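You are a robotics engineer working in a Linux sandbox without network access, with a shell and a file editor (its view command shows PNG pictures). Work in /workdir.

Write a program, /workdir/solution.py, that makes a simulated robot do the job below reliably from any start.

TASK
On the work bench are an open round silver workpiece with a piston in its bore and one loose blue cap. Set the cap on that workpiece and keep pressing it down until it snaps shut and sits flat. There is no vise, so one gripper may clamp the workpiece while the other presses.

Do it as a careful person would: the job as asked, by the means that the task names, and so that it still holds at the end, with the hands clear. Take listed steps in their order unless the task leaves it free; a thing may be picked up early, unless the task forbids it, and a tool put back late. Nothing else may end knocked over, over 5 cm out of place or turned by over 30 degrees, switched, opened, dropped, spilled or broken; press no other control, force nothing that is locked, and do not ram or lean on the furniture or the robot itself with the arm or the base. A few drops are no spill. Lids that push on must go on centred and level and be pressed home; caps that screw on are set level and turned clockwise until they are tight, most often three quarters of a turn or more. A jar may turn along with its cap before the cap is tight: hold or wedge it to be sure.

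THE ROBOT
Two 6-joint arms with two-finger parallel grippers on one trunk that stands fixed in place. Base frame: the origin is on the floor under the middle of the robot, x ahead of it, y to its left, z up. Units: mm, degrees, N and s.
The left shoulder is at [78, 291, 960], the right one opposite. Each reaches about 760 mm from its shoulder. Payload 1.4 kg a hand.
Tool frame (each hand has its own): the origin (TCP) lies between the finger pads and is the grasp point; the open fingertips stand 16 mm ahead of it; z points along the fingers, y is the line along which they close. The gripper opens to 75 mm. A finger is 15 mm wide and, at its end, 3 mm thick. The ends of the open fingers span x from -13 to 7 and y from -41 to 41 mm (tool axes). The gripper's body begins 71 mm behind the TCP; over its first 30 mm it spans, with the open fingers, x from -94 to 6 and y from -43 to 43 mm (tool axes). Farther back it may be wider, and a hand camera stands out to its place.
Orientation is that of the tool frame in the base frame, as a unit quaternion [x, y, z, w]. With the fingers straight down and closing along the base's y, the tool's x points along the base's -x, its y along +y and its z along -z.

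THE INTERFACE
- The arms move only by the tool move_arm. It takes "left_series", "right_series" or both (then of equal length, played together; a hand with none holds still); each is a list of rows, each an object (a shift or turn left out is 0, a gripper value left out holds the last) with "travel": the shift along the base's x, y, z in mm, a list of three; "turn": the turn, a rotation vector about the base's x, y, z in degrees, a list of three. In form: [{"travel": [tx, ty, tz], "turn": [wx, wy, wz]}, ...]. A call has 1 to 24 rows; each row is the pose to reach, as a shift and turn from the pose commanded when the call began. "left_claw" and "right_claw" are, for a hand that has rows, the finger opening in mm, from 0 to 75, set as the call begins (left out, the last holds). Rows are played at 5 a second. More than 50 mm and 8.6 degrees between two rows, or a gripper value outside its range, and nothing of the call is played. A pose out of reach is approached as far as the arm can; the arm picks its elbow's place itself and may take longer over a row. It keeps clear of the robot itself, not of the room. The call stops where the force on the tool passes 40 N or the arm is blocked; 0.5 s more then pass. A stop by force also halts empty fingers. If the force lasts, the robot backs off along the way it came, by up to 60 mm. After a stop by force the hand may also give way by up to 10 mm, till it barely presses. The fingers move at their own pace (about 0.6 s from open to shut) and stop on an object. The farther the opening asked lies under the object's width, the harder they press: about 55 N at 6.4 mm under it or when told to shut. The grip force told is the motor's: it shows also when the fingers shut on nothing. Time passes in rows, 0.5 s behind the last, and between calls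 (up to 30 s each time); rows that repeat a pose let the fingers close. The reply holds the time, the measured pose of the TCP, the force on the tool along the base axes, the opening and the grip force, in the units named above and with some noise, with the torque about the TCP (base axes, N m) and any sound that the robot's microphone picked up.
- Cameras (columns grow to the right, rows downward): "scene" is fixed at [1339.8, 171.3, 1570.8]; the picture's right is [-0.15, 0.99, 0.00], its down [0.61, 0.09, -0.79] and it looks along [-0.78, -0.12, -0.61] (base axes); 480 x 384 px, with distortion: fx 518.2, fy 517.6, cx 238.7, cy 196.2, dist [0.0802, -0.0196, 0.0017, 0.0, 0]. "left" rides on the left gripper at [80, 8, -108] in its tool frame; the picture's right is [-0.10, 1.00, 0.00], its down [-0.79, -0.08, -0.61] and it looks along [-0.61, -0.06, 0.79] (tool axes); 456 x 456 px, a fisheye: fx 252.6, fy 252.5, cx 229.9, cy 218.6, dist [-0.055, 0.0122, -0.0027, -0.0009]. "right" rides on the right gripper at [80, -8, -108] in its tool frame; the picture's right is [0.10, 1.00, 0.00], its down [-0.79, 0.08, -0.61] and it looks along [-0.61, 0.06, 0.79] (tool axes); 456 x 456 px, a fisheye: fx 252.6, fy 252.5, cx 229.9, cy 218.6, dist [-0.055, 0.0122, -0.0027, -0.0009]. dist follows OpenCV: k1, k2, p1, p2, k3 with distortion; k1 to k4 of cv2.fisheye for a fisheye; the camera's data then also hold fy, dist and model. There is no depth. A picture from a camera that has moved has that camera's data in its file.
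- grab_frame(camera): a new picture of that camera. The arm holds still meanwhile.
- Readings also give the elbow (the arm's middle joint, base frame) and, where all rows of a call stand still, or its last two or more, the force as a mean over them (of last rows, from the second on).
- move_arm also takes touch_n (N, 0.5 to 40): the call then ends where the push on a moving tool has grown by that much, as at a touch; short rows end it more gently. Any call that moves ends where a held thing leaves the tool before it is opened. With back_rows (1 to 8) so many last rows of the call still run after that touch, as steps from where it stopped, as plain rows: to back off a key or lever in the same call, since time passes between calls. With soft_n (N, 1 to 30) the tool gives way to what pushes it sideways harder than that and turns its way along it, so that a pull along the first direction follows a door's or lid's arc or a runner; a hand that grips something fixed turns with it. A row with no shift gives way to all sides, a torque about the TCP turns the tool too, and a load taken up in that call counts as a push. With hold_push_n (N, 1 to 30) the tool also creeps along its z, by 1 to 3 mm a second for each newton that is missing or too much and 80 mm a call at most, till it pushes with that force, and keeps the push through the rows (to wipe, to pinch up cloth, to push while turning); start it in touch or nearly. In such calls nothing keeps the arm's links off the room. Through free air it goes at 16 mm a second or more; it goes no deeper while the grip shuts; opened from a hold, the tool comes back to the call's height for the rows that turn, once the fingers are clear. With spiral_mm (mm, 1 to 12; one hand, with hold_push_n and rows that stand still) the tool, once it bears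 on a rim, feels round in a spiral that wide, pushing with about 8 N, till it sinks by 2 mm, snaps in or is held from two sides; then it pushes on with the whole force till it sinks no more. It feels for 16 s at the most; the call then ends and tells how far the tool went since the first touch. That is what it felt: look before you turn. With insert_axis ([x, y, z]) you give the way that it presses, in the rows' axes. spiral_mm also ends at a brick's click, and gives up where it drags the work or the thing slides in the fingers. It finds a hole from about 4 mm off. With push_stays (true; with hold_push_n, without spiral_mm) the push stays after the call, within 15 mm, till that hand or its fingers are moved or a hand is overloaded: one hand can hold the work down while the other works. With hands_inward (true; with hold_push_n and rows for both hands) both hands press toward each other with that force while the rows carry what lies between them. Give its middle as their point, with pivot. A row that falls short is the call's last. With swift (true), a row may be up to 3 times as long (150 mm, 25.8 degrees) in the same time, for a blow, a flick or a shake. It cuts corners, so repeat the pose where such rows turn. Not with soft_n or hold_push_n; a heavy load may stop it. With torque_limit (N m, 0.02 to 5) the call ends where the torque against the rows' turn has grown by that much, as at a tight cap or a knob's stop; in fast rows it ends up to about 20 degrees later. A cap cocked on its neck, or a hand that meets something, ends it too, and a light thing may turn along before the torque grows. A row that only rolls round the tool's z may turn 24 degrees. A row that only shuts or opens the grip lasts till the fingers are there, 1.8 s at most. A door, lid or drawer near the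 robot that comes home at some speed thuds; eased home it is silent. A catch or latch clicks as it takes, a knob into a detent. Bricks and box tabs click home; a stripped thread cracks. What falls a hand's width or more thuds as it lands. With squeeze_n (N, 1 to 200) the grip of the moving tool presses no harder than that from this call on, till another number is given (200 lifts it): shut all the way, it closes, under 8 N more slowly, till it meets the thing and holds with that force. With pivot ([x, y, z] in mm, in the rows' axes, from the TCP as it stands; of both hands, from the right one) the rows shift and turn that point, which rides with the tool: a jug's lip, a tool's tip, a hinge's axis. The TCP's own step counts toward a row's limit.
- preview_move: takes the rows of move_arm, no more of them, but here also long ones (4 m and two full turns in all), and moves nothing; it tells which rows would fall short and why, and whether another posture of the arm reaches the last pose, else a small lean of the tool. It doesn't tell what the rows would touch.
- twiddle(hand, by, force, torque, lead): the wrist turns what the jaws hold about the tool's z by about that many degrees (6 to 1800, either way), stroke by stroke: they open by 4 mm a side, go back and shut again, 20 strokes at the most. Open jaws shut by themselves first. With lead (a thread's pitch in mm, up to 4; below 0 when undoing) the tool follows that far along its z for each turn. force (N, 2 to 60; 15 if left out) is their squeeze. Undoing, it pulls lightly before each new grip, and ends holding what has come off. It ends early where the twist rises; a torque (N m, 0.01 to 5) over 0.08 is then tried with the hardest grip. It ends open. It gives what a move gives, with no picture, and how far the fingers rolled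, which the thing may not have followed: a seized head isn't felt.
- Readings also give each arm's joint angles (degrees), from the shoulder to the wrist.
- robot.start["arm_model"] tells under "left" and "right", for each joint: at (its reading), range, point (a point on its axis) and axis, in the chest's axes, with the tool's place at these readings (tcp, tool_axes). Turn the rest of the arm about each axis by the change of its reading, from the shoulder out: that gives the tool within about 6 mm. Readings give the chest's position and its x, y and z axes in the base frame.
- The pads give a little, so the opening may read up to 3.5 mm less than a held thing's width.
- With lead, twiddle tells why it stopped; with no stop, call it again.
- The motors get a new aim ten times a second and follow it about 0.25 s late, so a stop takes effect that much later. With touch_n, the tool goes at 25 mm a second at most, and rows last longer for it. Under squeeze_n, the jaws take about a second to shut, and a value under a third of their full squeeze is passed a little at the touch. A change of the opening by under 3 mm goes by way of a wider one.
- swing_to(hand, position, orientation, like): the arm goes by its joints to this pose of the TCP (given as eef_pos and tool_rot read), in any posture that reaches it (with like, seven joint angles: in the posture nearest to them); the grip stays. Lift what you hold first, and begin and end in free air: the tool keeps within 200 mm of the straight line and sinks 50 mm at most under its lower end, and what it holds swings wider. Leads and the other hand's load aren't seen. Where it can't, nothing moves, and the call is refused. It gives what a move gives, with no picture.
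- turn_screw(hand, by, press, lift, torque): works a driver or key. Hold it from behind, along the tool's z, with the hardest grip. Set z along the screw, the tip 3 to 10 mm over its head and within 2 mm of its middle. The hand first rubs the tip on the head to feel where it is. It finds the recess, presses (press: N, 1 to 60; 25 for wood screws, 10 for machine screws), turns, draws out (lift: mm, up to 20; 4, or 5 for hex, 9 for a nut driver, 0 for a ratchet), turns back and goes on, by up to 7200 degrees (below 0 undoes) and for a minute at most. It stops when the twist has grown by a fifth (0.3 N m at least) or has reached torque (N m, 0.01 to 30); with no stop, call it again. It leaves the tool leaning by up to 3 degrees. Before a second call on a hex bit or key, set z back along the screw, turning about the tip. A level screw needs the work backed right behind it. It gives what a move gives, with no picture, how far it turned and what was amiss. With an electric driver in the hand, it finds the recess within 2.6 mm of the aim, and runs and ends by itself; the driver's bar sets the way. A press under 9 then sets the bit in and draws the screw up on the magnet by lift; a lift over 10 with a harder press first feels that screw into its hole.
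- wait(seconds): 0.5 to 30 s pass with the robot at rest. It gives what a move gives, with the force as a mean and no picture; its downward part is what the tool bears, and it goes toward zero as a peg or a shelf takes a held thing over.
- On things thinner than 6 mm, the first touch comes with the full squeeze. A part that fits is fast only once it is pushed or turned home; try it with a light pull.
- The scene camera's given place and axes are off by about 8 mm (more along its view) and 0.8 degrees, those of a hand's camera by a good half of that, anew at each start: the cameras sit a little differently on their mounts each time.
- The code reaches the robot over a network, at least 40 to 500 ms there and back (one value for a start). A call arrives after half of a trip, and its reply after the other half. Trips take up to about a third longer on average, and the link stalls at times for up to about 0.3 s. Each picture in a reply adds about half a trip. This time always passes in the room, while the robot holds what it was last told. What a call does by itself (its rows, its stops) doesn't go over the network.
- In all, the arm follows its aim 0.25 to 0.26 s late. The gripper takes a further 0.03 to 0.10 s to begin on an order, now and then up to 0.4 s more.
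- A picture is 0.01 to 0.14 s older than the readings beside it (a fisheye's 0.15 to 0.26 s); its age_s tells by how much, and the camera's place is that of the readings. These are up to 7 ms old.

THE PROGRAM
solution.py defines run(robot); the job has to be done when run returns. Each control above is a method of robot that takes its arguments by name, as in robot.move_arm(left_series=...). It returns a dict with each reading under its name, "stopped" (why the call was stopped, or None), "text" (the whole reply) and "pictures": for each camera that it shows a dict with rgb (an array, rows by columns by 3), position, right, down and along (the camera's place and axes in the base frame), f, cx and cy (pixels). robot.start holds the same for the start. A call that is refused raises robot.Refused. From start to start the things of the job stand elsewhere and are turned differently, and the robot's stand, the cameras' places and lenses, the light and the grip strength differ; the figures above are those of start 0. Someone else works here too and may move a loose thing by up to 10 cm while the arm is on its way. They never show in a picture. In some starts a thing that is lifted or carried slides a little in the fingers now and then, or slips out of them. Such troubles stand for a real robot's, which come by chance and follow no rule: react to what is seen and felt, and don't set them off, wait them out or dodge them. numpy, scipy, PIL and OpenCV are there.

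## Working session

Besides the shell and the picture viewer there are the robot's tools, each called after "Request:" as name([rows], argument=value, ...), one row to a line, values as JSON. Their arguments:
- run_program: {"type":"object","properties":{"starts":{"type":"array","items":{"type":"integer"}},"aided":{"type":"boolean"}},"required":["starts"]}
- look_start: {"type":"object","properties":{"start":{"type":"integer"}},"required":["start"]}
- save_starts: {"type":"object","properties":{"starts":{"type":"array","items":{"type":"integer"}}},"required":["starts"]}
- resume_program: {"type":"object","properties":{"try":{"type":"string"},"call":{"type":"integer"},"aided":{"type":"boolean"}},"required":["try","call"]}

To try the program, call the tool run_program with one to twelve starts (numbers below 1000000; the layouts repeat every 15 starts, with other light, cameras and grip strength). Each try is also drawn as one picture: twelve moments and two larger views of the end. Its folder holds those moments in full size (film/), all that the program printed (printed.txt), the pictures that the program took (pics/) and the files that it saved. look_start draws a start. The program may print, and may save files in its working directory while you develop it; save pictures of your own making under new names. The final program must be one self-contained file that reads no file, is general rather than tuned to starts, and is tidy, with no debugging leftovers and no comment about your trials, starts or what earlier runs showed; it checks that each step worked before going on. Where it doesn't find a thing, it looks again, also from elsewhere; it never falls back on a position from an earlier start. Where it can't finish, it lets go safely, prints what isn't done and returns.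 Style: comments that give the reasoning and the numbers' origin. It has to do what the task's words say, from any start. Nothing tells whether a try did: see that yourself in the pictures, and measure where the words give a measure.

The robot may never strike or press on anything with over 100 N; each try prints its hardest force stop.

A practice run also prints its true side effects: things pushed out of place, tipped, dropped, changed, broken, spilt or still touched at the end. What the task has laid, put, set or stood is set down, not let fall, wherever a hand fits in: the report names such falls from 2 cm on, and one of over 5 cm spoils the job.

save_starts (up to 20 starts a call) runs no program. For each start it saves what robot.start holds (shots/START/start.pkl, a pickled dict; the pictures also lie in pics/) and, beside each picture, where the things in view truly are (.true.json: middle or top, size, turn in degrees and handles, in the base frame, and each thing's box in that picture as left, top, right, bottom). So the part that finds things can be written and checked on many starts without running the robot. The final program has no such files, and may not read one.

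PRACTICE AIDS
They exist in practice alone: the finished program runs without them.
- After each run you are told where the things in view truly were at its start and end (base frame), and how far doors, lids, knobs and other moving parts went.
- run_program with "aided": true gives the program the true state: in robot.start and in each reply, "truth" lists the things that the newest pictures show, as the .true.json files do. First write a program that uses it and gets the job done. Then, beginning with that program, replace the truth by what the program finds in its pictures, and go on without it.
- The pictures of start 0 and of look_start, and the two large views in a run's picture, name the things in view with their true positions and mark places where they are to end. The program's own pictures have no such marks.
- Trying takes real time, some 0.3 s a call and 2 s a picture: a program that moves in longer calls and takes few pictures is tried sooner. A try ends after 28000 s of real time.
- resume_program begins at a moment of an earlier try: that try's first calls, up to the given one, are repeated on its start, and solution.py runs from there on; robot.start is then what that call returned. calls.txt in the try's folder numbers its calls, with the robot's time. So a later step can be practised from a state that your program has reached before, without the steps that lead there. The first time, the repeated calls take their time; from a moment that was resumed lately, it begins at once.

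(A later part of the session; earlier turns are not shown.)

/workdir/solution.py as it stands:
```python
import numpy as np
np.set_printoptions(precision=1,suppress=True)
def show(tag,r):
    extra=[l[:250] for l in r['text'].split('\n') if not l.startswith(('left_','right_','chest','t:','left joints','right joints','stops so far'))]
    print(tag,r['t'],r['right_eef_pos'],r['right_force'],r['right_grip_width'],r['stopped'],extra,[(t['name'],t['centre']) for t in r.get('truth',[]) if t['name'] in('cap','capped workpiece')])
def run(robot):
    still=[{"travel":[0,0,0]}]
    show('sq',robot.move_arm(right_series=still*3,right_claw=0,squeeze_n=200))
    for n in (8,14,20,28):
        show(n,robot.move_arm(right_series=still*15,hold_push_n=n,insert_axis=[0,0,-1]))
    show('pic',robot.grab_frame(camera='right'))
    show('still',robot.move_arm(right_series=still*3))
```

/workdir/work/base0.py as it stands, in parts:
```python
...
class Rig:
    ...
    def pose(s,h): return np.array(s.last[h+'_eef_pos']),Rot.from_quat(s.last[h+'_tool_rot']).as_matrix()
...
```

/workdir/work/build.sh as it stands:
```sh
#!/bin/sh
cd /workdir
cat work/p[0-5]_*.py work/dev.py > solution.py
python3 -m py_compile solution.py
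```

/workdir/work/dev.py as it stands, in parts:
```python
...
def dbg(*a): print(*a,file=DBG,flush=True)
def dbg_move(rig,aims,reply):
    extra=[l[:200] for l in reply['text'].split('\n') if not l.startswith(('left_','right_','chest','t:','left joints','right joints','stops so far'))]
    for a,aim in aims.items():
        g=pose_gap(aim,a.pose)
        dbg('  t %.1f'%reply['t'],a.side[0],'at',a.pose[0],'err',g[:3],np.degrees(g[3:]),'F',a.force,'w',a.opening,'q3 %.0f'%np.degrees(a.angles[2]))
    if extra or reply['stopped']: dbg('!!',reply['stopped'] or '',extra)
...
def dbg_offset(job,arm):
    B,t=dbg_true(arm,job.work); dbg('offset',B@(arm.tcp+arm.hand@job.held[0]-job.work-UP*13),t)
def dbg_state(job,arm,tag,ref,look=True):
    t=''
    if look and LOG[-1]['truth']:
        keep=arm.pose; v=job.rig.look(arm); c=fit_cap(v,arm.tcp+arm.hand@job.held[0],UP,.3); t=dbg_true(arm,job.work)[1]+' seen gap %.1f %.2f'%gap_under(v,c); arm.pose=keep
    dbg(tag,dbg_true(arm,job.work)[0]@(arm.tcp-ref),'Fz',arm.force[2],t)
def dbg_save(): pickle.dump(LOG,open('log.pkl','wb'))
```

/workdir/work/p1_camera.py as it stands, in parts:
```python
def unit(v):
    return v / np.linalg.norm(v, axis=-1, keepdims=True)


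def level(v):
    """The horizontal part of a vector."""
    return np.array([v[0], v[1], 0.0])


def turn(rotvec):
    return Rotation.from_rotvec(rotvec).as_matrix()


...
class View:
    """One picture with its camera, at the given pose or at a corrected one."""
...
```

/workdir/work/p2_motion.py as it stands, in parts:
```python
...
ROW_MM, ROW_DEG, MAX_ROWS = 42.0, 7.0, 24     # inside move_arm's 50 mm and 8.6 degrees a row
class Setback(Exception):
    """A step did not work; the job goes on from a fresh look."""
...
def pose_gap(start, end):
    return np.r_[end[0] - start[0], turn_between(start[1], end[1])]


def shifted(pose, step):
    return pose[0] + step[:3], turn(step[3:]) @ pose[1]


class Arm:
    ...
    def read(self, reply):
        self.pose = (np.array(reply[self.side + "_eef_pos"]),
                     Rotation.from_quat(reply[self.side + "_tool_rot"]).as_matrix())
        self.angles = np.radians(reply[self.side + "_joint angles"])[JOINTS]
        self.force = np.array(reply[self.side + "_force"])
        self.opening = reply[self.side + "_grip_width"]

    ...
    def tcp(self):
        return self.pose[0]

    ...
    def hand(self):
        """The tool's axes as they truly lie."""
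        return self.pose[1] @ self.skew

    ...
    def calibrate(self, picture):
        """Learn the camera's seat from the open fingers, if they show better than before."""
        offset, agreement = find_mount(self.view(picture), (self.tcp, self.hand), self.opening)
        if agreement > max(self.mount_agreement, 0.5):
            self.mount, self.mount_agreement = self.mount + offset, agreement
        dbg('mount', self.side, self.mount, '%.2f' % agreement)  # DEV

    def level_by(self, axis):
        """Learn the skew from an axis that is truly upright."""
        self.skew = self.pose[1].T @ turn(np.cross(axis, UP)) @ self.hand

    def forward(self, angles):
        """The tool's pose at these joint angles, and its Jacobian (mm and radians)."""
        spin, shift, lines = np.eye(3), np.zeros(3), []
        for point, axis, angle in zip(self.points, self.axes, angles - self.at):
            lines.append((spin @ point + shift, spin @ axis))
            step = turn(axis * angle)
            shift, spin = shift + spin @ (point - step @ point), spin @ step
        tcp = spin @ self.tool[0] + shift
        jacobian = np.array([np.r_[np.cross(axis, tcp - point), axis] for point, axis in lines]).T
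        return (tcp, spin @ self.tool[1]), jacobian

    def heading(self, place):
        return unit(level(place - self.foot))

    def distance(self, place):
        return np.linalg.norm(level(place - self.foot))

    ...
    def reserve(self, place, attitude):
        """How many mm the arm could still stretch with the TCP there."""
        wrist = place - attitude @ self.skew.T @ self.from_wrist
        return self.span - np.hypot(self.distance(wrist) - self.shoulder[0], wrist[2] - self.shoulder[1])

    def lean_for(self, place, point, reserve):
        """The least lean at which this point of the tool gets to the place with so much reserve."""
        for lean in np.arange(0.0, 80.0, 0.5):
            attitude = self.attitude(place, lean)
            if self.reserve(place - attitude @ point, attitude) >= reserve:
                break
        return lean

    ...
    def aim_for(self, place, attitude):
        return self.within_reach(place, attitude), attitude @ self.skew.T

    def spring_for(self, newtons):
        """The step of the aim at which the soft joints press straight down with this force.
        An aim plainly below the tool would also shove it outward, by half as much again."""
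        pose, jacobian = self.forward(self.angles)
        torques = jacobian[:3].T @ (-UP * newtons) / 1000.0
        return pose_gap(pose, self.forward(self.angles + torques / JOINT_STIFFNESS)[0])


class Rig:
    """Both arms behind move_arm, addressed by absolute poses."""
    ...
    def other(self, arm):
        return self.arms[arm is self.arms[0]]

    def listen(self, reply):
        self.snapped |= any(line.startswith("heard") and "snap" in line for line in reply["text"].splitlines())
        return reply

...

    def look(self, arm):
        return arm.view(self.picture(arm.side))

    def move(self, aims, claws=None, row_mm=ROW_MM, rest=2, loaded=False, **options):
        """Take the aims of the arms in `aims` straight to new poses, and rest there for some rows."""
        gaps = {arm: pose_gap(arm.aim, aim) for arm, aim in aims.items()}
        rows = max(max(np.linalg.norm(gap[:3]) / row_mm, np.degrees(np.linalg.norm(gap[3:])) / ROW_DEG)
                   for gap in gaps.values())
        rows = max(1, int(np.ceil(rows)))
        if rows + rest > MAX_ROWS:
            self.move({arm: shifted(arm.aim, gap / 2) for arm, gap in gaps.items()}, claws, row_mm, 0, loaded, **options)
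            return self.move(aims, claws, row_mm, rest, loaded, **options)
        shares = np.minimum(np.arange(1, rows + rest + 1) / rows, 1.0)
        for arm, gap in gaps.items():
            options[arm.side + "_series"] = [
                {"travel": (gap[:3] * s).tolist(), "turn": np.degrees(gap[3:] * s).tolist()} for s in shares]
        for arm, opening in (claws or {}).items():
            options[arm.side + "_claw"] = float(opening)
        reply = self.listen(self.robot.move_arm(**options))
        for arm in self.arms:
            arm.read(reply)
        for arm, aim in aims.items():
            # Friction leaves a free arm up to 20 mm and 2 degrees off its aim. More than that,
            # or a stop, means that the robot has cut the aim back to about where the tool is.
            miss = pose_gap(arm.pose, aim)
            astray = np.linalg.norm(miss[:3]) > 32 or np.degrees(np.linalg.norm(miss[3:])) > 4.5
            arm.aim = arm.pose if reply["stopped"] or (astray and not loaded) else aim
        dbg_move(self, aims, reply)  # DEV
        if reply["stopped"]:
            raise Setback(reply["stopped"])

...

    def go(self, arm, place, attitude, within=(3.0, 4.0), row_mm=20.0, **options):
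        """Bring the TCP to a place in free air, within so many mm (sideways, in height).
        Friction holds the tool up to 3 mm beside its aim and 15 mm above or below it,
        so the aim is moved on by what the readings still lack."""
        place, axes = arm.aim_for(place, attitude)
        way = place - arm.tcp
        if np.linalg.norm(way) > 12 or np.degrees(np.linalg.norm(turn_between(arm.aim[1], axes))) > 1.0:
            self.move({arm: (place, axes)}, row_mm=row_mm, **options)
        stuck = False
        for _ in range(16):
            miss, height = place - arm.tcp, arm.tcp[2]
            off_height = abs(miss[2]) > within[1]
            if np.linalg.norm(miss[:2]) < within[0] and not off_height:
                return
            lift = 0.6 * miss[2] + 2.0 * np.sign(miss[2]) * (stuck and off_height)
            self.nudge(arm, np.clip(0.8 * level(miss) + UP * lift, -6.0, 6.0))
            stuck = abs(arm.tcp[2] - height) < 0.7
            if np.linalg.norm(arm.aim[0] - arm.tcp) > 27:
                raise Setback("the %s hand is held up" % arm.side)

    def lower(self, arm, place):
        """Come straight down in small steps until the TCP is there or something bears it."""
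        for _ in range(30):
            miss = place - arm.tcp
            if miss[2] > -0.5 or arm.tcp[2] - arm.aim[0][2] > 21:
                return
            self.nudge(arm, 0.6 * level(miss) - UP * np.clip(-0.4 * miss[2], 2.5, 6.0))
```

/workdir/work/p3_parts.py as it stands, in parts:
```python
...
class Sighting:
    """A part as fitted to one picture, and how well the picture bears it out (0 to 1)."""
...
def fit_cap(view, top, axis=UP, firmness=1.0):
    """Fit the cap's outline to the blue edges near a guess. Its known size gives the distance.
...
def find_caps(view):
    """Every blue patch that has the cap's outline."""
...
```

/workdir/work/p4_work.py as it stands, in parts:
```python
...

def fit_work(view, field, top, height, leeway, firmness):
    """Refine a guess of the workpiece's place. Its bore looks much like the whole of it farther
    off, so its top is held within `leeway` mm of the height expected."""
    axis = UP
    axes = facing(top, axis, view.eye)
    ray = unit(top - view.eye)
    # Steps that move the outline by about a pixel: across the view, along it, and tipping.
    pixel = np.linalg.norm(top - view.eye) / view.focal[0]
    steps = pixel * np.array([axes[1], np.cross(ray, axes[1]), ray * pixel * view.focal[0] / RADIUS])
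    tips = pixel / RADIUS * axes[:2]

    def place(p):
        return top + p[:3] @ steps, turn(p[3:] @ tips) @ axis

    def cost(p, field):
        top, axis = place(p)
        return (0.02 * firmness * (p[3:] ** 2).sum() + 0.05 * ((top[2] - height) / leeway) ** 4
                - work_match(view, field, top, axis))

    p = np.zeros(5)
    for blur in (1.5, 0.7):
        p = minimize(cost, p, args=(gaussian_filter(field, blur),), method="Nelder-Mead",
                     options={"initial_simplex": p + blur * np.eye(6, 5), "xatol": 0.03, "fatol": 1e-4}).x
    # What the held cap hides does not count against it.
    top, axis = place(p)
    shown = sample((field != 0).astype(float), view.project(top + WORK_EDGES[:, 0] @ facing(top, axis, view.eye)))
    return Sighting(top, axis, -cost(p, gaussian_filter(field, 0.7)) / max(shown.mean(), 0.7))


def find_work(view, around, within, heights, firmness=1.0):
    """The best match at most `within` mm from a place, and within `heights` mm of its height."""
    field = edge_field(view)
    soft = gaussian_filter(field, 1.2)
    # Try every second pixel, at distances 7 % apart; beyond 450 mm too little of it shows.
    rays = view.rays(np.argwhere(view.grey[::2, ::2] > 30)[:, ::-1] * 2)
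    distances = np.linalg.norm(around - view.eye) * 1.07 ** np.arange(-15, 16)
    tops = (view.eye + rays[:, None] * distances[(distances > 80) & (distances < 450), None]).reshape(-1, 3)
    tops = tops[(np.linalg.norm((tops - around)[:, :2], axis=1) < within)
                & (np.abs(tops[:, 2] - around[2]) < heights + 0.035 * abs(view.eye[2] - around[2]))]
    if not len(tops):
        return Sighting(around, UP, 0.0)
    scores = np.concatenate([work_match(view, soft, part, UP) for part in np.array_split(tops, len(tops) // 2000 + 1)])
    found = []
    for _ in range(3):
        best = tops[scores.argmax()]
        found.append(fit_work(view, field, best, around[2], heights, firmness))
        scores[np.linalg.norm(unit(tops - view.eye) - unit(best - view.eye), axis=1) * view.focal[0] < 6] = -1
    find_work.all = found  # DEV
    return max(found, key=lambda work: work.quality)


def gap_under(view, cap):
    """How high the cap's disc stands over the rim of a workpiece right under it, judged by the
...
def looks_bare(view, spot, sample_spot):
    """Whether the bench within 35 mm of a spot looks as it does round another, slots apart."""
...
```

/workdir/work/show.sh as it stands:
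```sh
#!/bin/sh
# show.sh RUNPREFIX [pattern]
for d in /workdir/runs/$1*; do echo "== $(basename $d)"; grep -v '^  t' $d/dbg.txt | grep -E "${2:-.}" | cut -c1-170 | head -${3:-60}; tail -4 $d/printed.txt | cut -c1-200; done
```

```bash
cd /workdir/work; python3 - <<'E'
s=open('p2_motion.py').read()
a=s.index("    def move(self, aims"); b=s.index("    def go(self")
s=s[:a]+'''    def play(self, paths, claws=None, loaded=False, **options):
        """Take the aims of the arms in `paths` through these poses, a row each."""
        for arm, path in paths.items():
            options[arm.side + "_series"] = [{"travel": gap[:3].tolist(), "turn": np.degrees(gap[3:]).tolist()}
                                             for gap in (pose_gap(arm.aim, pose) for pose in path)]
        for arm, opening in (claws or {}).items():
            options[arm.side + "_claw"] = float(opening)
        try:
            reply = self.listen(self.robot.move_arm(**options))
        except self.robot.Refused as refusal:
            raise Setback(str(refusal))
        for arm in self.arms:
            arm.read(reply)
        for arm, path in paths.items():
            # Friction leaves a free arm up to 26 mm and 3 degrees off its aim. More than that,
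            # or a stop, means that the robot has cut the aim back to about where the tool is.
            miss = pose_gap(arm.pose, path[-1])
            astray = np.linalg.norm(miss[:3]) > 36 or np.degrees(np.linalg.norm(miss[3:])) > 5
            arm.aim = arm.pose if reply["stopped"] or (astray and not loaded) else path[-1]
        dbg_move(self, paths, reply)  # DEV
        if reply["stopped"]:
            raise Setback(reply["stopped"])

    def move(self, aims, claws=None, row_mm=ROW_MM, rest=2, **options):
        """Take the aims straight to new poses, and rest there for some rows."""
        gaps = {arm: pose_gap(arm.aim, aim) for arm, aim in aims.items()}
        rows = max(max(np.linalg.norm(gap[:3]) / row_mm, np.degrees(np.linalg.norm(gap[3:])) / ROW_DEG, 1.0)
                   for gap in gaps.values())
        shares = np.r_[np.linspace(0.0, 1.0, int(np.ceil(rows)) + 1)[1:], np.ones(rest)]
        paths = {arm: [shifted(arm.aim, gap * share) for share in shares] for arm, gap in gaps.items()}
        for first in range(0, len(shares), MAX_ROWS):
            self.play({arm: path[first:first + MAX_ROWS] for arm, path in paths.items()}, claws, **options)

    def nudge(self, arm, step, **options):
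        """Shift the aim by a few mm, gently: a jerk makes the sticking joints jump."""
        self.move({arm: (arm.aim[0] + step, arm.aim[1])}, row_mm=3.0, **options)

    def swing(self, arm, place):
        """Head for a place by the first joint alone, which keeps the tool's height and reach."""
        spin = turn(np.cross(arm.heading(arm.tcp), arm.heading(place)))
        self.move({arm: (arm.foot + spin @ (arm.aim[0] - arm.foot), spin @ arm.aim[1])}, row_mm=8.0)

    def stroke(self, arm, newtons):
        """Press straight down with a force that rises, stays for a second and falls off again.
        This takes one call, since a call that ends under such a load counts as blocked."""
        pushes = np.r_[np.linspace(4.0, newtons, 9), np.full(4, newtons), np.linspace(newtons, 0.0, 9), 0.0, 0.0]
        self.play({arm: [shifted(arm.pose, arm.spring_for(push)) for push in pushes]}, loaded=True)

'''+s[b:]
s=s.replace("if np.linalg.norm(arm.aim[0] - arm.tcp) > 27:","if np.linalg.norm(arm.aim[0] - arm.tcp) > 32:")
open('p2_motion.py','w').write(s)
s=open('dev.py').read()
s=s.replace("    for a,aim in aims.items():\n        g=pose_gap(aim,a.pose)","    for a,aim in aims.items():\n        g=pose_gap(aim[-1],a.pose)")
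open('dev.py','w').write(s)
E
cat > p5_job.py <<'E'


# ---------------------------------------------------------------- the job

APEX = np.array([6.0, 0.0, 16.0])     # the lowest corner of the leaning fingertips (tool frame)
# The corner takes the disc 8.5 mm below its top and 2 mm past its middle, so that the flat of the
# pads bears. At under 4 mm the hold is too slight; at over 12 the corner is in the rim's way.
GRIP_DEPTH, GRIP_PAST = 8.5, 2.0
OPEN = 66.0
SQUEEZE = 30.0                   # holds the cap, yet lets it swivel until it lies flat on the rim
# The hand leans outward to reach. Its camera hangs under it: at 52 degrees that clears the bench by
# 6 mm when the cap is taken, and at 61 degrees by as much when the cap lies on the workpiece.
LEAST_LEAN, BENCH_LEAN, WORK_LEAN = 32.0, 52.0, 61.0
CLEARANCE = 17.0                 # over the rim in carrying: a cap that slips out then falls 42 mm
# Qualities. Other blue things and other edges mostly score less than the first two; the last does
# for a workpiece that shows just where it was.
CAP_SEEN, WORK_SEEN, WORK_STILL_THERE = 0.7, 0.52, 0.4
# Along the line of sight the camera is good to 5 mm only, but the bore takes the spigot from just
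# 2 mm off. So the cap is landed short and drawn outward over the bore, pressed lightly (N).
LAND_SHORT, DRAW_PAST, DRAW_PUSH = 7.0, 3.5, 2.5
PUSHES = (13.0, 18.0, 24.0)      # the snap takes about 9 N, and the workpiece stays put under 24
ATTEMPTS = 9


class Unfinished(Exception):
    """The job can't be done."""


class Job:
    def __init__(self, robot):
        self.rig = Rig(robot)
        self.arm = self.rig.arms[0]      # the one at work
        self.cap = self.work = None      # the middles of their tops, as last seen standing
        self.held = None                 # the cap's top and axis in the tool frame
        self.bench_view = None           # the bench round the cap, before it was taken

    # ---- looking

    def plausible(self, top):
        """Whether a part there lies below the resting hands and not far beyond their reach."""
        return any(arm.distance(top) < 860 and top[2] < arm.home[0][2] - 80 for arm in self.rig.arms)

    def caps_in(self, view):
        return [cap for cap in find_caps(view) if self.plausible(cap.top)]

    def on_work(self, top):
        return np.linalg.norm(level(top - self.work)) < 1.5 * RADIUS

    def survey(self):
        """Find both parts roughly, with the hands at their resting height: first round the place
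        where the cap last showed, then farther to the sides and nearer by."""
        rig = self.rig
        glimpses = [cap for picture in rig.robot.start["pictures"].values() for cap in self.caps_in(View(picture))]
        if self.cap is not None:
            middle = self.cap
        elif glimpses:
            middle = max(glimpses, key=lambda cap: cap.quality).top
        else:
            middle = np.array([rig.arms[0].span + 100, 0.0, 0.0])       # in easy reach of both
        cap = None
        for aside, nearer in ((100, 0), (40, 70), (260, 0), (160, 150), (420, 100)):
            aims = {}
            for arm in rig.arms:
                place = level(middle) + arm.outward * max(aside, 70) + UP * arm.home[0][2]
                place = place - arm.heading(place) * (110 + nearer)
                aims[arm] = arm.aim_for(place, arm.attitude(place, 22.0))
            rig.move(aims, claws={arm: 75.0 for arm in rig.arms})
            views = [rig.look(arm, calibrate=True) for arm in rig.arms]
            # The nearer a thing, the better its measure.
            caps = [(found.quality / np.linalg.norm(found.top - view.eye), found.top)
                    for view in views for found in self.caps_in(view)]
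            cap = max(caps, key=lambda pair: pair[0])[1] if caps else cap
            if cap is None:
                continue
            if self.work is not None and self.on_work(cap):
                self.cap = cap
                return
            works = [find_work(view, cap + UP * (WORK_HEIGHT - CAP_HEIGHT), 400, 30) for view in views]
            work = max(works, key=lambda found: found.quality * self.plausible(found.top))
            dbg('survey', cap, [(w.top, round(float(w.quality), 2)) for w in works])  # DEV
            if work.quality > WORK_SEEN and self.plausible(work.top):
                self.cap, self.work = cap, work.top
                return
        raise Unfinished("the %s is nowhere to be seen" % ("cap" if cap is None else "workpiece"))

    def sight_work(self, view, within, heights):
        """Measure the workpiece near its last place, else as far off as someone may have moved it."""
        near = find_work(view, self.work, within, heights)
        far = near if near.quality > WORK_SEEN else find_work(view, self.work, 140, max(heights, 8))
        dbg('work', near.top, '%.2f' % near.quality, '' if far is near else (far.top, '%.2f' % far.quality))  # DEV
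        if far.quality > max(WORK_SEEN, near.quality + 0.08):
            return far
        return near if near.quality > WORK_STILL_THERE else None

    def sight_both(self, arm):
        """Measure the loose cap and, where it shows, the workpiece."""
        view = self.rig.look(arm, calibrate=arm.mount_agreement < 0.8)
        caps = [cap for cap in self.caps_in(view) + [fit_cap(view, self.cap)] if cap.quality > CAP_SEEN
                and np.linalg.norm(cap.top - self.cap) < 250 and abs(cap.top[2] - self.cap[2]) < 70]
        if not caps:
            raise Setback("the cap is out of sight")
        cap = max(caps, key=lambda found: found.quality - np.linalg.norm(found.top - self.cap) / 500)
        self.cap = cap.top
        dbg('cap', self.cap, np.degrees(cap.axis[:2]), '%.2f' % cap.quality, 'skew', np.degrees(Rotation.from_matrix(arm.skew).as_rotvec()))  # DEV
        if self.on_work(cap.top):
            self.work[2] = cap.top[2] - CAP_HEIGHT
            return view
        # On the bench the cap lies level, which shows the true vertical, and the workpiece's height.
        view, self.cap = arm.level_by(cap, view)
        self.work[2] = self.cap[2] + WORK_HEIGHT - CAP_HEIGHT
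        if view.eye[2] - self.work[2] > 40:
            work = self.sight_work(view, 60, 5)
            self.work = work.top if work else self.work
        return view

    def sight_held(self):
        """Measure how the cap lies in the fingers now, for it may have slid. Gives the view."""
        arm = self.arm
        view = self.rig.look(arm)
        top = arm.tcp + arm.hand @ self.held[0]
        cap = fit_cap(view, top, arm.hand @ self.held[1], 0.3)
        if cap.quality < CAP_SEEN:
            cap = max([cap] + [fit_cap(view, found.top, found.axis, 0.1) for found in find_caps(view)
                               if np.linalg.norm(found.top - top) < 25], key=lambda found: found.quality)
        # The pads give, so the opening reads up to 3.5 mm under the cap's width.
        if not 2 * RADIUS - 5 < arm.opening < 2 * RADIUS + 3 or cap.quality < 0.5:
            self.cap, self.held = top, None
            raise Setback("the cap is not in the fingers")
        self.held = (cap.top - arm.tcp) @ arm.hand, cap.axis @ arm.hand
        dbg('held', self.held[0], np.degrees(cap.axis[:2]), '%.2f' % cap.quality, 'depth %.1f' % self.grip_depth())  # DEV
        return view

    def held_cap(self):
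        return Sighting(self.arm.tcp + self.arm.hand @ self.held[0], self.arm.hand @ self.held[1], 1.0)

    def grip_depth(self):
        return (self.held[0] - APEX) @ self.held[1]

    # ---- leaning

    def lean_at(self, arm, corner):
        """The lean that gets the fingers' corner there. A nearly straight elbow steers badly,
        so it is kept bent as long as that takes no more than a moderate lean."""
        return max(arm.lean_for(corner, APEX, 5.0), min(arm.lean_for(corner, APEX, 25.0), 48.0), LEAST_LEAN)

    def lean_to_place(self, arm):
        """The lean needed where the cap is drawn farthest over the workpiece."""
        return self.lean_at(arm, self.work + arm.heading(self.work) * (GRIP_PAST + DRAW_PAST) + UP * (DISC - GRIP_DEPTH))

    def choose_hand(self):
        """The hand that needs to stretch least for both parts, if it gets to the cap at all.
        The cap lies lower, which costs as much as 25 mm more distance."""
        arms = self.rig.arms
        best = min(arms, key=lambda arm: max(arm.distance(self.cap) + 25, arm.distance(self.work)))
        if best.lean_for(self.cap - UP * GRIP_DEPTH, APEX, 4.0) <= BENCH_LEAN:
            return best
        return min(arms, key=lambda arm: arm.distance(self.cap))

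    def better_left_to_other(self):
        return (self.lean_to_place(self.arm) > WORK_LEAN - 3
                and self.rig.other(self.arm).distance(self.work) < self.arm.distance(self.work) - 25)

    def holding_pose(self, top, least_lean, most_lean):
        """TCP and attitude that bring the held cap's top to `top`, as level as the lean allows."""
        level_lean = np.degrees(np.arctan2(-self.held[1][0], -self.held[1][2]))
        attitude = self.arm.attitude(top, np.clip(level_lean, least_lean, max(least_lean, most_lean)))
        return top - attitude @ self.held[0], attitude

    def over_work(self, height, short, aside=0.0):
        """The pose with the spigot that high over the rim, and the cap that far short of the
        workpiece's middle and to its left."""
        ahead = self.arm.heading(self.work)
        least = self.arm.lean_for(self.work + ahead * DRAW_PAST + UP * DISC, self.held[0], 5.0)
        top = self.work - ahead * short + UP * (CAP_HEIGHT + height)
        top = self.arm.foot + turn(UP * aside / self.arm.distance(top)) @ (top - self.arm.foot)
        return self.holding_pose(top, max(least, LEAST_LEAN - 12), WORK_LEAN)

    # ---- the steps

    def pick(self):
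        """Take the cap by its sides, at the lean that it will be set on with, and lift it."""
        rig, arm = self.rig, self.arm
        place = self.cap + UP * 120 - arm.heading(self.cap) * 60
        rig.move({arm: arm.aim_for(place, arm.attitude(place, LEAST_LEAN))}, claws={arm: OPEN})
        self.bench_view = self.sight_both(arm)
        heights = [48.0, 20.0]           # a fresh look from each of these
        for _ in range(9):
            corner = self.cap + arm.heading(self.cap) * GRIP_PAST - UP * GRIP_DEPTH
            wanted = LEAST_LEAN if self.better_left_to_other() else self.lean_to_place(arm)
            lean = max(arm.lean_for(corner, APEX, 4.0), min(max(self.lean_at(arm, corner), wanted), BENCH_LEAN))
            dbg('lean %.1f to place %.1f' % (lean, self.lean_to_place(arm)))  # DEV
            if lean > BENCH_LEAN + 2 and rig.other(arm).distance(self.cap) < arm.distance(self.cap) - 15:
                raise Setback("the cap lies too far for the %s hand" % arm.side)
            attitude = arm.attitude(corner, lean)
            grip = corner - attitude @ APEX
            if heights:
                rig.go(arm, grip + UP * heights.pop(0), attitude, row_mm=15.0)
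            elif self.grasp(grip, attitude):
                lift = self.work[2] + CLEARANCE + CAP_HEIGHT - self.cap[2]
                rig.go(arm, arm.tcp + UP * lift, attitude, (6.0, 4.0), row_mm=10.0)
                return
            before = self.cap
            self.sight_both(arm)
            if np.linalg.norm(level(self.cap - before)) > 20:      # moved: rise before following it
                rig.go(arm, level(arm.tcp) + UP * (grip[2] + 60), attitude, (8.0, 6.0))
                heights = [60.0, 20.0]
        raise Setback("the fingers get no good hold of the cap")

    def grasp(self, grip, attitude):
        """Shut the fingers on the cap. If the arm has crept meanwhile, open them again."""
        rig, arm = self.rig, self.arm
        rig.go(arm, grip + UP * max(0.0, min(8.0, arm.tcp[2] - grip[2])), attitude, (1.0, 3.5), row_mm=5.0)
        rig.go(arm, grip, attitude, (1.5, 1.8), row_mm=3.0)
        dbg('grip miss', arm.tcp - grip)  # DEV
        # An aim left below the tool would let it creep on down.
        slack = UP * np.clip(arm.tcp[2] - arm.aim[0][2] - 2.0, 0.0, 6.0)
        self.held = (self.cap - arm.tcp) @ arm.hand * [1, 0, 1], UP @ arm.hand
        rig.nudge(arm, slack, claws={arm: 0.0}, rest=6, squeeze_n=SQUEEZE)
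        self.sight_held()
        if 6.0 < self.grip_depth() < 11.5:
            return True
        self.held = None
        rig.move({arm: arm.aim}, claws={arm: OPEN}, rest=3)
        return False

    def align(self, short):
        """Bring the held cap just over the workpiece, by pictures that show both. False if the
        other hand had better go on, or if the cap must be taken anew."""
        rig, arm = self.rig, self.arm
        spread = None
        for _ in range(10):
            if self.better_left_to_other():
                return False
            before = arm.tcp
            aside = (before - self.work) @ np.cross(UP, arm.heading(self.work))
            if spread is None:
                # On its way the arm may sag by more than the clearance, so it stops beside the
                # workpiece, where that also shows whole, and only then swings over it.
                rig.go(arm, *self.over_work(CLEARANCE, short, np.copysign(52.0, aside)), (4.0, 3.0))
            elif abs(aside) > 20:
                rig.swing(arm, self.work)
                rig.go(arm, *self.over_work(CLEARANCE - 3, short), (3.0, 4.0), row_mm=5.0)
            else:
                rig.go(arm, *self.over_work(7.0, short), (1.0, 2.5), row_mm=3.0)
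            view = self.sight_held()
            if self.grip_depth() < 4.0 or (self.over_work(0.0, 0.0)[1] @ self.held[1])[2] < np.cos(np.radians(14)):
                return False
            work = self.sight_work(view, *((40, 12) if spread is None else (14, 5)))
            if work is None:
                raise Setback("the workpiece is out of sight")
            # A picture gives the place to 0.4 mm across its line of sight and 3 mm along it.
            # Earlier ones still count, less by 3 % of the way that the hand has gone since.
            ray = unit(work.top - view.eye)
            noise = 0.4 ** 2 * np.eye(3) + 3.0 ** 2 * np.outer(ray, ray)
            jump = np.linalg.norm(work.top - self.work)
            if spread is None or jump > 14:
                self.work, spread = work.top, noise if spread is None and jump < 25 else None
                if spread is None:
                    rig.go(arm, level(arm.tcp) + UP * self.over_work(CLEARANCE, short)[0][2], arm.aim[1] @ arm.skew, (9.0, 4.0))
                continue
            spread = spread + (0.2 + 0.03 * np.linalg.norm(arm.tcp - before)) ** 2 * np.eye(3)
            gain = spread @ np.linalg.inv(spread + noise)
            self.work, spread = self.work + gain @ (work.top - self.work), spread - gain @ spread
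            dbg_offset(self, arm)  # DEV
            if abs(aside) <= 20 and np.linalg.norm(level(self.over_work(0.0, short)[0] - arm.tcp)) < 4.0:
                return True
        raise Setback("the cap does not come to rest over the workpiece")

    def seat(self, short):
        """Land the cap and draw it outward until the spigot drops into the bore."""
        rig, arm = self.rig, self.arm
        ahead = arm.heading(self.work)
        landing, attitude = self.over_work(0.0, short)
        rig.go(arm, landing + UP * 5.0, attitude, (0.8, 3.5), row_mm=3.0)
        rig.lower(arm, landing)
        dbg_state(self, arm, 'landed', landing)  # DEV
        rig.move({arm: shifted(arm.aim, arm.spring_for(DRAW_PUSH))}, row_mm=5.0, loaded=True)
        dbg_state(self, arm, 'preload', landing)  # DEV
        for _ in range(16):
            gone = arm.tcp - landing
            if gone[2] < -10:
                raise Setback("there is no workpiece under the cap")
            if rig.snapped or gone @ ahead > short + DRAW_PAST:
                break
            # Sticking joints turn an outward step into a rise, so the step slopes down.
            rig.nudge(arm, 1.5 * (ahead - UP) - 0.5 * (level(gone) - ahead * (gone @ ahead)), loaded=True)
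            dbg_state(self, arm, 'draw', landing, False)  # DEV
            if gone[2] - (arm.tcp - landing)[2] > 1.3 and gone @ ahead > 1.0:        # it drops by 2 mm
                break
        dbg_state(self, arm, 'drawn', landing)  # DEV

    def press(self):
        """Press, harder each time, until the snap was heard and the picture shows no gap.
        A cap that leans has missed the bore, and is not forced."""
        rig, arm = self.rig, self.arm
        for push in PUSHES:
            start = arm.tcp
            rig.stroke(arm, push)
            view = self.sight_held()
            cap = self.held_cap()
            gap = gap_under(view, cap)
            dbg_state(self, arm, 'pressed %d %s gap %.1f %.1f' % (push, rig.snapped, *gap), start)  # DEV
            if gap[0] < 0.7 if rig.snapped else cap.axis[2] < np.cos(np.radians(4.5)) or abs(gap[0] - 1.2) > 1.3:
                return
            rig.move({arm: arm.aim}, claws={arm: 0.0}, squeeze_n=200.0)      # so that the fingers don't slide

    def rise(self, height):
        """Lift the tool straight up from wherever it is."""
        self.rig.move({self.arm: (self.arm.tcp + UP * height, self.arm.pose[1])}, row_mm=10.0)

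    def let_go(self):
        arm = self.arm
        self.rig.move({arm: arm.aim}, claws={arm: OPEN}, rest=4, loaded=True)
        self.cap, self.held = self.held_cap().top, None
        self.rise(55.0)

    def put_down(self):
        """Set the cap on bare bench near where it lay, in easy reach of the hand that is to go on."""
        rig, arm = self.rig, self.arm
        hands = rig.arms if self.better_left_to_other() else [arm]
        bench = self.work - UP * WORK_HEIGHT
        source = level(self.cap) + UP * bench[2]
        steps = np.arange(-200.0, 201.0, 10.0)
        spots = [bench + [x, y, 0.0] for x in steps for y in steps if np.hypot(x, y) > 95]
        spots.sort(key=lambda spot: np.linalg.norm(spot - source))
        spot = next((spot for spot in spots if all(hand.reserve(spot, hand.attitude(spot, 42.0)) > 5 for hand in hands)
                     and looks_bare(self.bench_view, spot, source)), source)
        dbg('spot', spot)  # DEV
        top = spot + UP * CAP_HEIGHT
        if self.on_work(self.held_cap().top):       # off the workpiece first, sideways
            rig.go(arm, level(arm.tcp) + UP * self.over_work(CLEARANCE, 0.0)[0][2], arm.aim[1] @ arm.skew, (9.0, 4.0))
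            rig.swing(arm, self.work + 60 * np.sign(np.cross(arm.heading(self.work), spot - bench)[2]) * np.cross(UP, arm.heading(self.work)))
        least = arm.lean_for(top, self.held[0], 4.0)
        rig.go(arm, *self.holding_pose(top + UP * 35.0, least, BENCH_LEAN), (6.0, 9.0))
        rig.lower(arm, self.holding_pose(top - UP * 8.0, least, BENCH_LEAN)[0])
        self.let_go()

    def park(self, arm):
        if np.linalg.norm(arm.tcp - arm.home[0]) > 40:
            self.rig.move({arm: arm.home}, claws={arm: 75.0})

    def attempt(self, short):
        """One go at the job, from whatever state it is in."""
        if self.held is None:
            self.arm = self.choose_hand()
            self.park(self.rig.other(self.arm))
            self.pick()
        if not self.align(short):
            self.put_down()
            return
        self.seat(short)
        self.press()
        if not self.rig.snapped:
            raise Setback("the cap has missed the bore")

    def recover(self, why):
        """Get the hand clear after a setback, and look for whatever is lost."""
        dbg('!! setback', why)  # DEV
        arm = self.arm
        if self.held is not None:
            try:
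                self.rig.move({arm: arm.pose}, row_mm=10.0)
                self.sight_held()
                self.rig.go(arm, level(arm.tcp) + UP * self.over_work(CLEARANCE, 0.0)[0][2], arm.hand, (9.0, 4.0), row_mm=6.0)
                if "out of sight" not in why:
                    return
                self.put_down()
            except Setback:
                pass
        if self.held is None:
            self.rig.move({arm: arm.pose}, claws={arm: OPEN}, rest=3)
            self.rise(70.0)
            if "out of sight" in why:
                self.survey()

    def do(self):
        self.survey()
        for count in range(ATTEMPTS):
            try:
                self.attempt(LAND_SHORT)
            except Setback as setback:
                if not self.rig.snapped:
                    self.recover(str(setback))
            if self.rig.snapped:
                break
        if self.held is not None and self.rig.snapped:
            self.let_go()
            view = self.rig.look(self.arm)
            cap = fit_cap(view, self.cap, UP, 0.5)
            dbg('final', cap.top, np.degrees(cap.axis[:2]), '%.2f gap %.1f %.2f' % (cap.quality, *gap_under(view, cap)))  # DEV
        self.park(self.arm)


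def run(robot):
    try:
        Job(robot).do()
    finally:  # DEV
        dbg_save()  # DEV
E
python3 - <<'E'
s=open('/workdir/work/p2_motion.py').read()
a=s.index("    def level_by"); b=s.index("    def forward")
s=s[:a]+'''    def level_by(self, cap, view):
        """Learn the skew from a cap that truly lies level, unless that would make it over 9 degrees.
        Gives the view and the cap's top as they then lie."""
        tip = turn(np.cross(cap.axis, UP))
        skew = self.pose[1].T @ tip @ self.hand
        if np.degrees(Rotation.from_matrix(skew).magnitude()) > 9:
            return view, cap.top
        self.skew = skew
        view.eye, view.axes = self.tcp + tip @ (view.eye - self.tcp), tip @ view.axes
        return view, self.tcp + tip @ (cap.top - self.tcp)

'''+s[b:]
s=s.replace('''    def look(self, arm):
        return arm.view(self.picture(arm.side))
''','''    def look(self, arm, calibrate=False):
        picture = self.picture(arm.side)
        if calibrate:
            arm.calibrate(picture)
        return arm.view(picture)
''')
open('/workdir/work/p2_motion.py','w').write(s)
s=open('/workdir/work/p4_work.py').read()
s=s.replace("def fit_work(view, field, top, height, leeway, firmness):","def fit_work(view, field, top, height, leeway):").replace("0.02 * firmness * (p[3:]","0.05 * (p[3:]").replace("def find_work(view, around, within, heights, firmness=1.0):","def find_work(view, around, within, heights):").replace("around[2], heights, firmness)","around[2], heights)")
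open('/workdir/work/p4_work.py','w').write(s)
E
sh build.sh
```

```text
(no output)
```

Request:
run_program(starts=[3,1,10,13], aided=true)

```text
start 3: the program ran to its end; ended at 269 s after 153 calls; force stops 0; side effects: none; picture: runs/024_start3/film.png
truly, at the start (base frame, mm): capped workpiece middle [573.0, 50.0, 797.0], turned -90.0 degrees; fitted piston middle [573.0, 50.0, 800.0], turned -170.0 degrees; cap middle [610.0, -80.0, 791.0], turned -90.0 degrees
truly, at the end (base frame, mm): capped workpiece middle [587.0, 61.0, 797.0], turned -93.0 degrees; cap middle [587.0, 61.0, 813.0], turned -78.0 degrees; fitted piston middle [587.0, 61.0, 800.0], turned -172.0 degrees
truly, parts that move: kitchen scale tare button slides from 0 (shut) to 2 (open) mm: -0 at the start, -0 to -0 on the way, -0 at the end

start 1: the program ran to its end; ended at 472 s after 248 calls; force stops 0; side effects: none; picture: runs/024_start1/film.png
truly, at the start (base frame, mm): capped workpiece middle [700.0, 78.0, 797.0], turned -90.0 degrees; fitted piston middle [700.0, 78.0, 800.0], turned -170.0 degrees
truly, at the end (base frame, mm): capped workpiece middle [713.0, 73.0, 797.0], turned -90.0 degrees; cap middle [713.0, 73.0, 813.0], turned -72.0 degrees
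truly, parts that move: kitchen scale tare button slides from 0 (shut) to 2 (open) mm: -0 at the start, -0 to -0 on the way, -0 at the end

start 10: the program ran to its end; ended at 106 s after 63 calls; force stops 0; side effects: none; picture: runs/024_start10/film.png
truly, at the start (base frame, mm): capped workpiece middle [723.0, 0.0, 797.0], turned -90.0 degrees; cap middle [710.0, -130.0, 791.0], turned -90.0 degrees
truly, at the end (base frame, mm): capped workpiece middle [725.0, 1.0, 797.0], turned -89.0 degrees
truly, parts that move: kitchen scale tare button slides from 0 (shut) to 2 (open) mm: -0 at the start, -0 to -0 on the way, -0 at the end

start 13: the program ran to its end; ended at 167 s after 105 calls; force stops 0; side effects: none; picture: runs/024_start13/film.png
truly, at the start (base frame, mm): capped workpiece middle [683.0, 50.0, 797.0], turned -90.0 degrees; cap middle [660.0, -80.0, 791.0], turned -90.0 degrees; fitted piston middle [683.0, 50.0, 800.0], turned -170.0 degrees
truly, at the end (base frame, mm): capped workpiece middle [680.0, 51.0, 797.0], turned -90.0 degrees; cap middle [680.0, 51.0, 813.0], turned -75.0 degrees
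```

```bash
cd /workdir/work; sh show.sh 024 'survey|spot|grip miss|offset|landed|drawn|press|final|!!' 30
```

```text
== 024_start1
survey [721.9 -72.1 786.2] [(array([428.4,   3.2, 787.9]), 0.41), (array([700.3,  69.8, 808.7]), 0.61)]
grip miss [-1.4 -0.4 -1.1]
spot [622.5 -35.9 787.4]
grip miss [-0.6  0.8 -1.4]
offset [-9.4  0.3 16. ] TRUE [-10.4  -0.4  16. ] tilt 1 W [700.  78.]
offset [-6.2 -0.1  8.2] TRUE [-7.6  0.5  8. ] tilt 0 W [700.  78.]
[pic 13] landed [ 3.1 -0.3 -0.2] Fz 1.5 TRUE [-5.4  0.3  1. ] tilt 1 W [700.  78.] seen gap 1.8 2.44
[pic 15] drawn [12.7 -0.2 -3.5] Fz 3.3 TRUE [ 0.9  0.3 -1. ] tilt 2 W [704.  77.] seen gap 1.7 2.68
[pic 17] pressed 13 False gap 2.1 3.2 [-0.9  0.3  2.4] Fz 0.1 TRUE [ 0.  0. -1.] tilt 0 W [704.  78.] seen gap 2.0 2.96
[pic 19] pressed 18 False gap 3.2 3.6 [-0.5  0.2  1.1] Fz 0.5 TRUE [0. 0. 0.] tilt 0 W [704.  78.] seen gap 3.2 3.51
!! setback the cap has missed the bore
offset [-5.2  3.8 15.3] TRUE [-5.4  3.4 15. ] tilt 1 W [701.  79.]
offset [-12.3  -0.4   8. ] TRUE [-7.9 -1.7  7. ] tilt 0 W [701.  79.]
offset [-3.1 -1.4  4.8] TRUE [-4.7 -1.6  5. ] tilt 2 W [701.  79.]
offset [-10.3  -0.6   9.9] TRUE [-7.9 -1.7  9. ] tilt 1 W [701.  79.]
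[pic 26] landed [1.6 0.5 0.5] Fz 1.9 TRUE [-3.8 -1.3  1. ] tilt 1 W [701.  79.] seen gap 1.8 2.72
[pic 28] drawn [11.8  0.5 -2.2] Fz 4.7 TRUE [ 0.  0. -1.] tilt 2 W [707.  75.] seen gap 1.7 2.31
[pic 30] pressed 13 False gap 3.0 2.3 [-0.1 -0.5  3.1] Fz 0.2 TRUE [0.9 0.3 0. ] tilt 2 W [707.  75.] seen gap 2.9 2.44
!! setback the cap has missed the bore
offset [-4.3 -3.4 18.2] TRUE [-0.9 -3.5 17. ] tilt 1 W [706.  76.]
offset [-15.8   0.4   7.9] TRUE [-4.7 -1.6  6. ] tilt 0 W [706.  76.]
offset [ 3.3 -1.5  5.9] TRUE [ 4.4 -0.6  6. ] tilt 3 W [706.  76.]
offset [-5.2  0.2 10.5] TRUE [4.1 0.4 9. ] tilt 0 W [695.  79.]
[pic 37] landed [2.  0.1 0.5] Fz 0.9 TRUE [0. 0. 0.] tilt 3 W [699.  78.] seen gap 1.6 2.50
[pic 39] drawn [12.3 -0.6 -2.5] Fz 5.1 TRUE [ 0.9  0.3 -1. ] tilt 3 W [709.  74.] seen gap 1.4 2.52
[pic 41] pressed 13 False gap 1.4 2.3 [0.6 1.1 3.2] Fz 0.3 TRUE [ 0.  0. -1.] tilt 4 W [710.  74.] seen gap 1.4 2.36
[pic 43] pressed 18 False gap 1.4 2.5 [-0.7 -1.3  0.9] Fz 0.0 TRUE [ 0.  0. -1.] tilt 4 W [710.  74.] seen gap 1.4 2.43
!! stopped in row 12 (left hand): the arm was blocked; the commanded pose is now the measured one ['heard: snap', 'stopped in row 12 (left hand): the arm was blocked; the
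[pic 44] final [715.7  69.3 822. ] [-8.2  3.6] 0.51 gap -3.0 3.13
== 024_start10
survey [ 721.3 -118.5  786.6] [(array([719.5,   9.4, 806.6]), 0.71), (array([547. , 128.9, 820.2]), 0.54)]
grip miss [-0.4 -0.3  0.4]
offset [-6.8  1.2 15.9] TRUE [-7.2  1.  16. ] tilt 10 W [723.   0.]
offset [-8.1  0.9  6.6] TRUE [-8.1  1.4  7. ] tilt 10 W [723.   0.]
[pic 9] landed [3.  0.3 2.3] Fz 1.1 TRUE [-2.7  1.2  2. ] tilt 14 W [723.   0.] seen gap 2.8 1.60
[pic 11] drawn [10.6  0.  -0.4] Fz 5.7 TRUE [1.7 1.4 1. ] tilt 13 W [726.   1.] seen gap 2.6 1.86
!!  ['heard: snap']
[pic 13] pressed 13 True gap -2.3 2.1 [-0.9  0.2 -2. ] Fz 0.7 TRUE [ 0.  0. -3.] tilt 0 W [725.   1.] seen gap -1.4 1.72
[pic 14] final [731.    0.1 824.4] [-0.3  0.6] 0.86 gap 0.0 2.98
== 024_start13
survey [ 679.5 -108.2  768.7] [(array([470.3,   6.8, 772.7]), 0.44), (array([698.1,  37.9, 792.6]), 0.54)]
grip miss [-0.5 -0.4 -0.2]
spot [623.9 -39.  771.4]
grip miss [-0.4 -0.1  1.5]
offset [-4.8 -2.9 10.9] TRUE [-3.3 -2.4 11. ] tilt 1 W [683.  50.]
offset [-6.2  0.3  4.5] TRUE [-5.4  0.   4. ] tilt 1 W [683.  50.]
[pic 13] landed [1.5 0.2 0.3] Fz 1.3 TRUE [-5.4  0.   1. ] tilt 1 W [683.  50.] seen gap 1.3 2.51
!!  ['heard: snap']
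[pic 15] drawn [ 3.9 -0.1 -3.9] Fz 2.8 TRUE [ 0.  0. -3.] tilt 1 W [681.  51.] seen gap 0.1 3.08
[pic 17] pressed 13 True gap 0.1 3.1 [-0.1 -1.   1.5] Fz -1.6 TRUE [ 0.  0. -3.] tilt 0 W [680.  51.] seen gap 0.2 3.08
[pic 18] final [686.9  50.2 817.7] [ 0.8 -0.2] 0.98 gap 0.2 1.84
== 024_start3
survey [617.4 -73.  785.6] [(array([590.9,  90.4, 777.1]), 0.58), (array([579.2,  47.2, 789.6]), 0.72)]
grip miss [-0.3 -0.2  1.5]
offset [-6.1  2.5 12.9] TRUE [-2.7  3.1 12. ] tilt 0 W [573.  50.]
offset [-5.4  1.7  9.3] TRUE [-1.9  2.5  8. ] tilt 0 W [573.  50.]
[pic 9] landed [ 4.7 -0.2  0.4] Fz 3.3 TRUE [2.5 1.9 0. ] tilt 4 W [573.  50.] seen gap 3.5 2.17
[pic 11] drawn [12.1  0.1 -1.2] Fz 7.7 TRUE [8.3 1.6 0. ] tilt 4 W [575.  52.] seen gap -3.0 2.40
[pic 13] pressed 13 False gap -3.0 3.0 [2.  0.7 2.7] Fz 0.0 TRUE [7.5 2.1 1. ] tilt 4 W [576.  52.] seen gap -3.0 2.92
!! setback the cap has missed the bore
offset [-3.8  3.1 16.3] TRUE [ 2.2  3.3 14. ] tilt 0 W [576.  52.]
offset [-4.7 -1.3  4.2] TRUE [-1.4 -0.3  2. ] tilt 1 W [576.  52.]
[pic 18] landed [ 2.8 -0.4  1. ] Fz 3.6 TRUE [ 3.6 -0.   0. ] tilt 4 W [574.  50.] seen gap 3.8 2.50
[pic 20] drawn [11.5 -0.3 -0.7] Fz 7.2 TRUE [ 5.8 -0.3  0. ] tilt 4 W [580.  54.] seen gap -3.0 2.15
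[pic 22] pressed 13 False gap -3.0 2.6 [ 2.2 -0.5  2.9] Fz -0.2 TRUE [ 7.2 -0.1  1. ] tilt 4 W [580.  54.] seen gap -3.0 2.64
!! setback the cap has missed the bore
offset [-5.  -0.5 15.4] TRUE [ 0.  0. 14.] tilt 1 W [580.  54.]
offset [-5.2  1.3  3.9] TRUE [-2.5  1.7  3. ] tilt 1 W [580.  54.]
[pic 27] landed [ 3.2 -0.4 -0.6] Fz 0.8 TRUE [ 0.  0. -1.] tilt 0 W [579.  56.] seen gap 1.0 2.64
[pic 29] drawn [11.8  0.2 -2.1] Fz 5.8 TRUE [ 0.8 -0.6 -1. ] tilt 0 W [586.  61.] seen gap 1.0 2.65
!!  ['heard: snap']
[pic 31] pressed 13 True gap 0.1 2.8 [ 1.2 -0.5  0.8] Fz 1.0 TRUE [ 0.  0. -3.] tilt 0 W [587.  61.] seen gap 0.1 2.85
[pic 32] final [592.5  64.5 818.4] [ 0.5 -0.1] 1.00 gap 0.3 1.69
```

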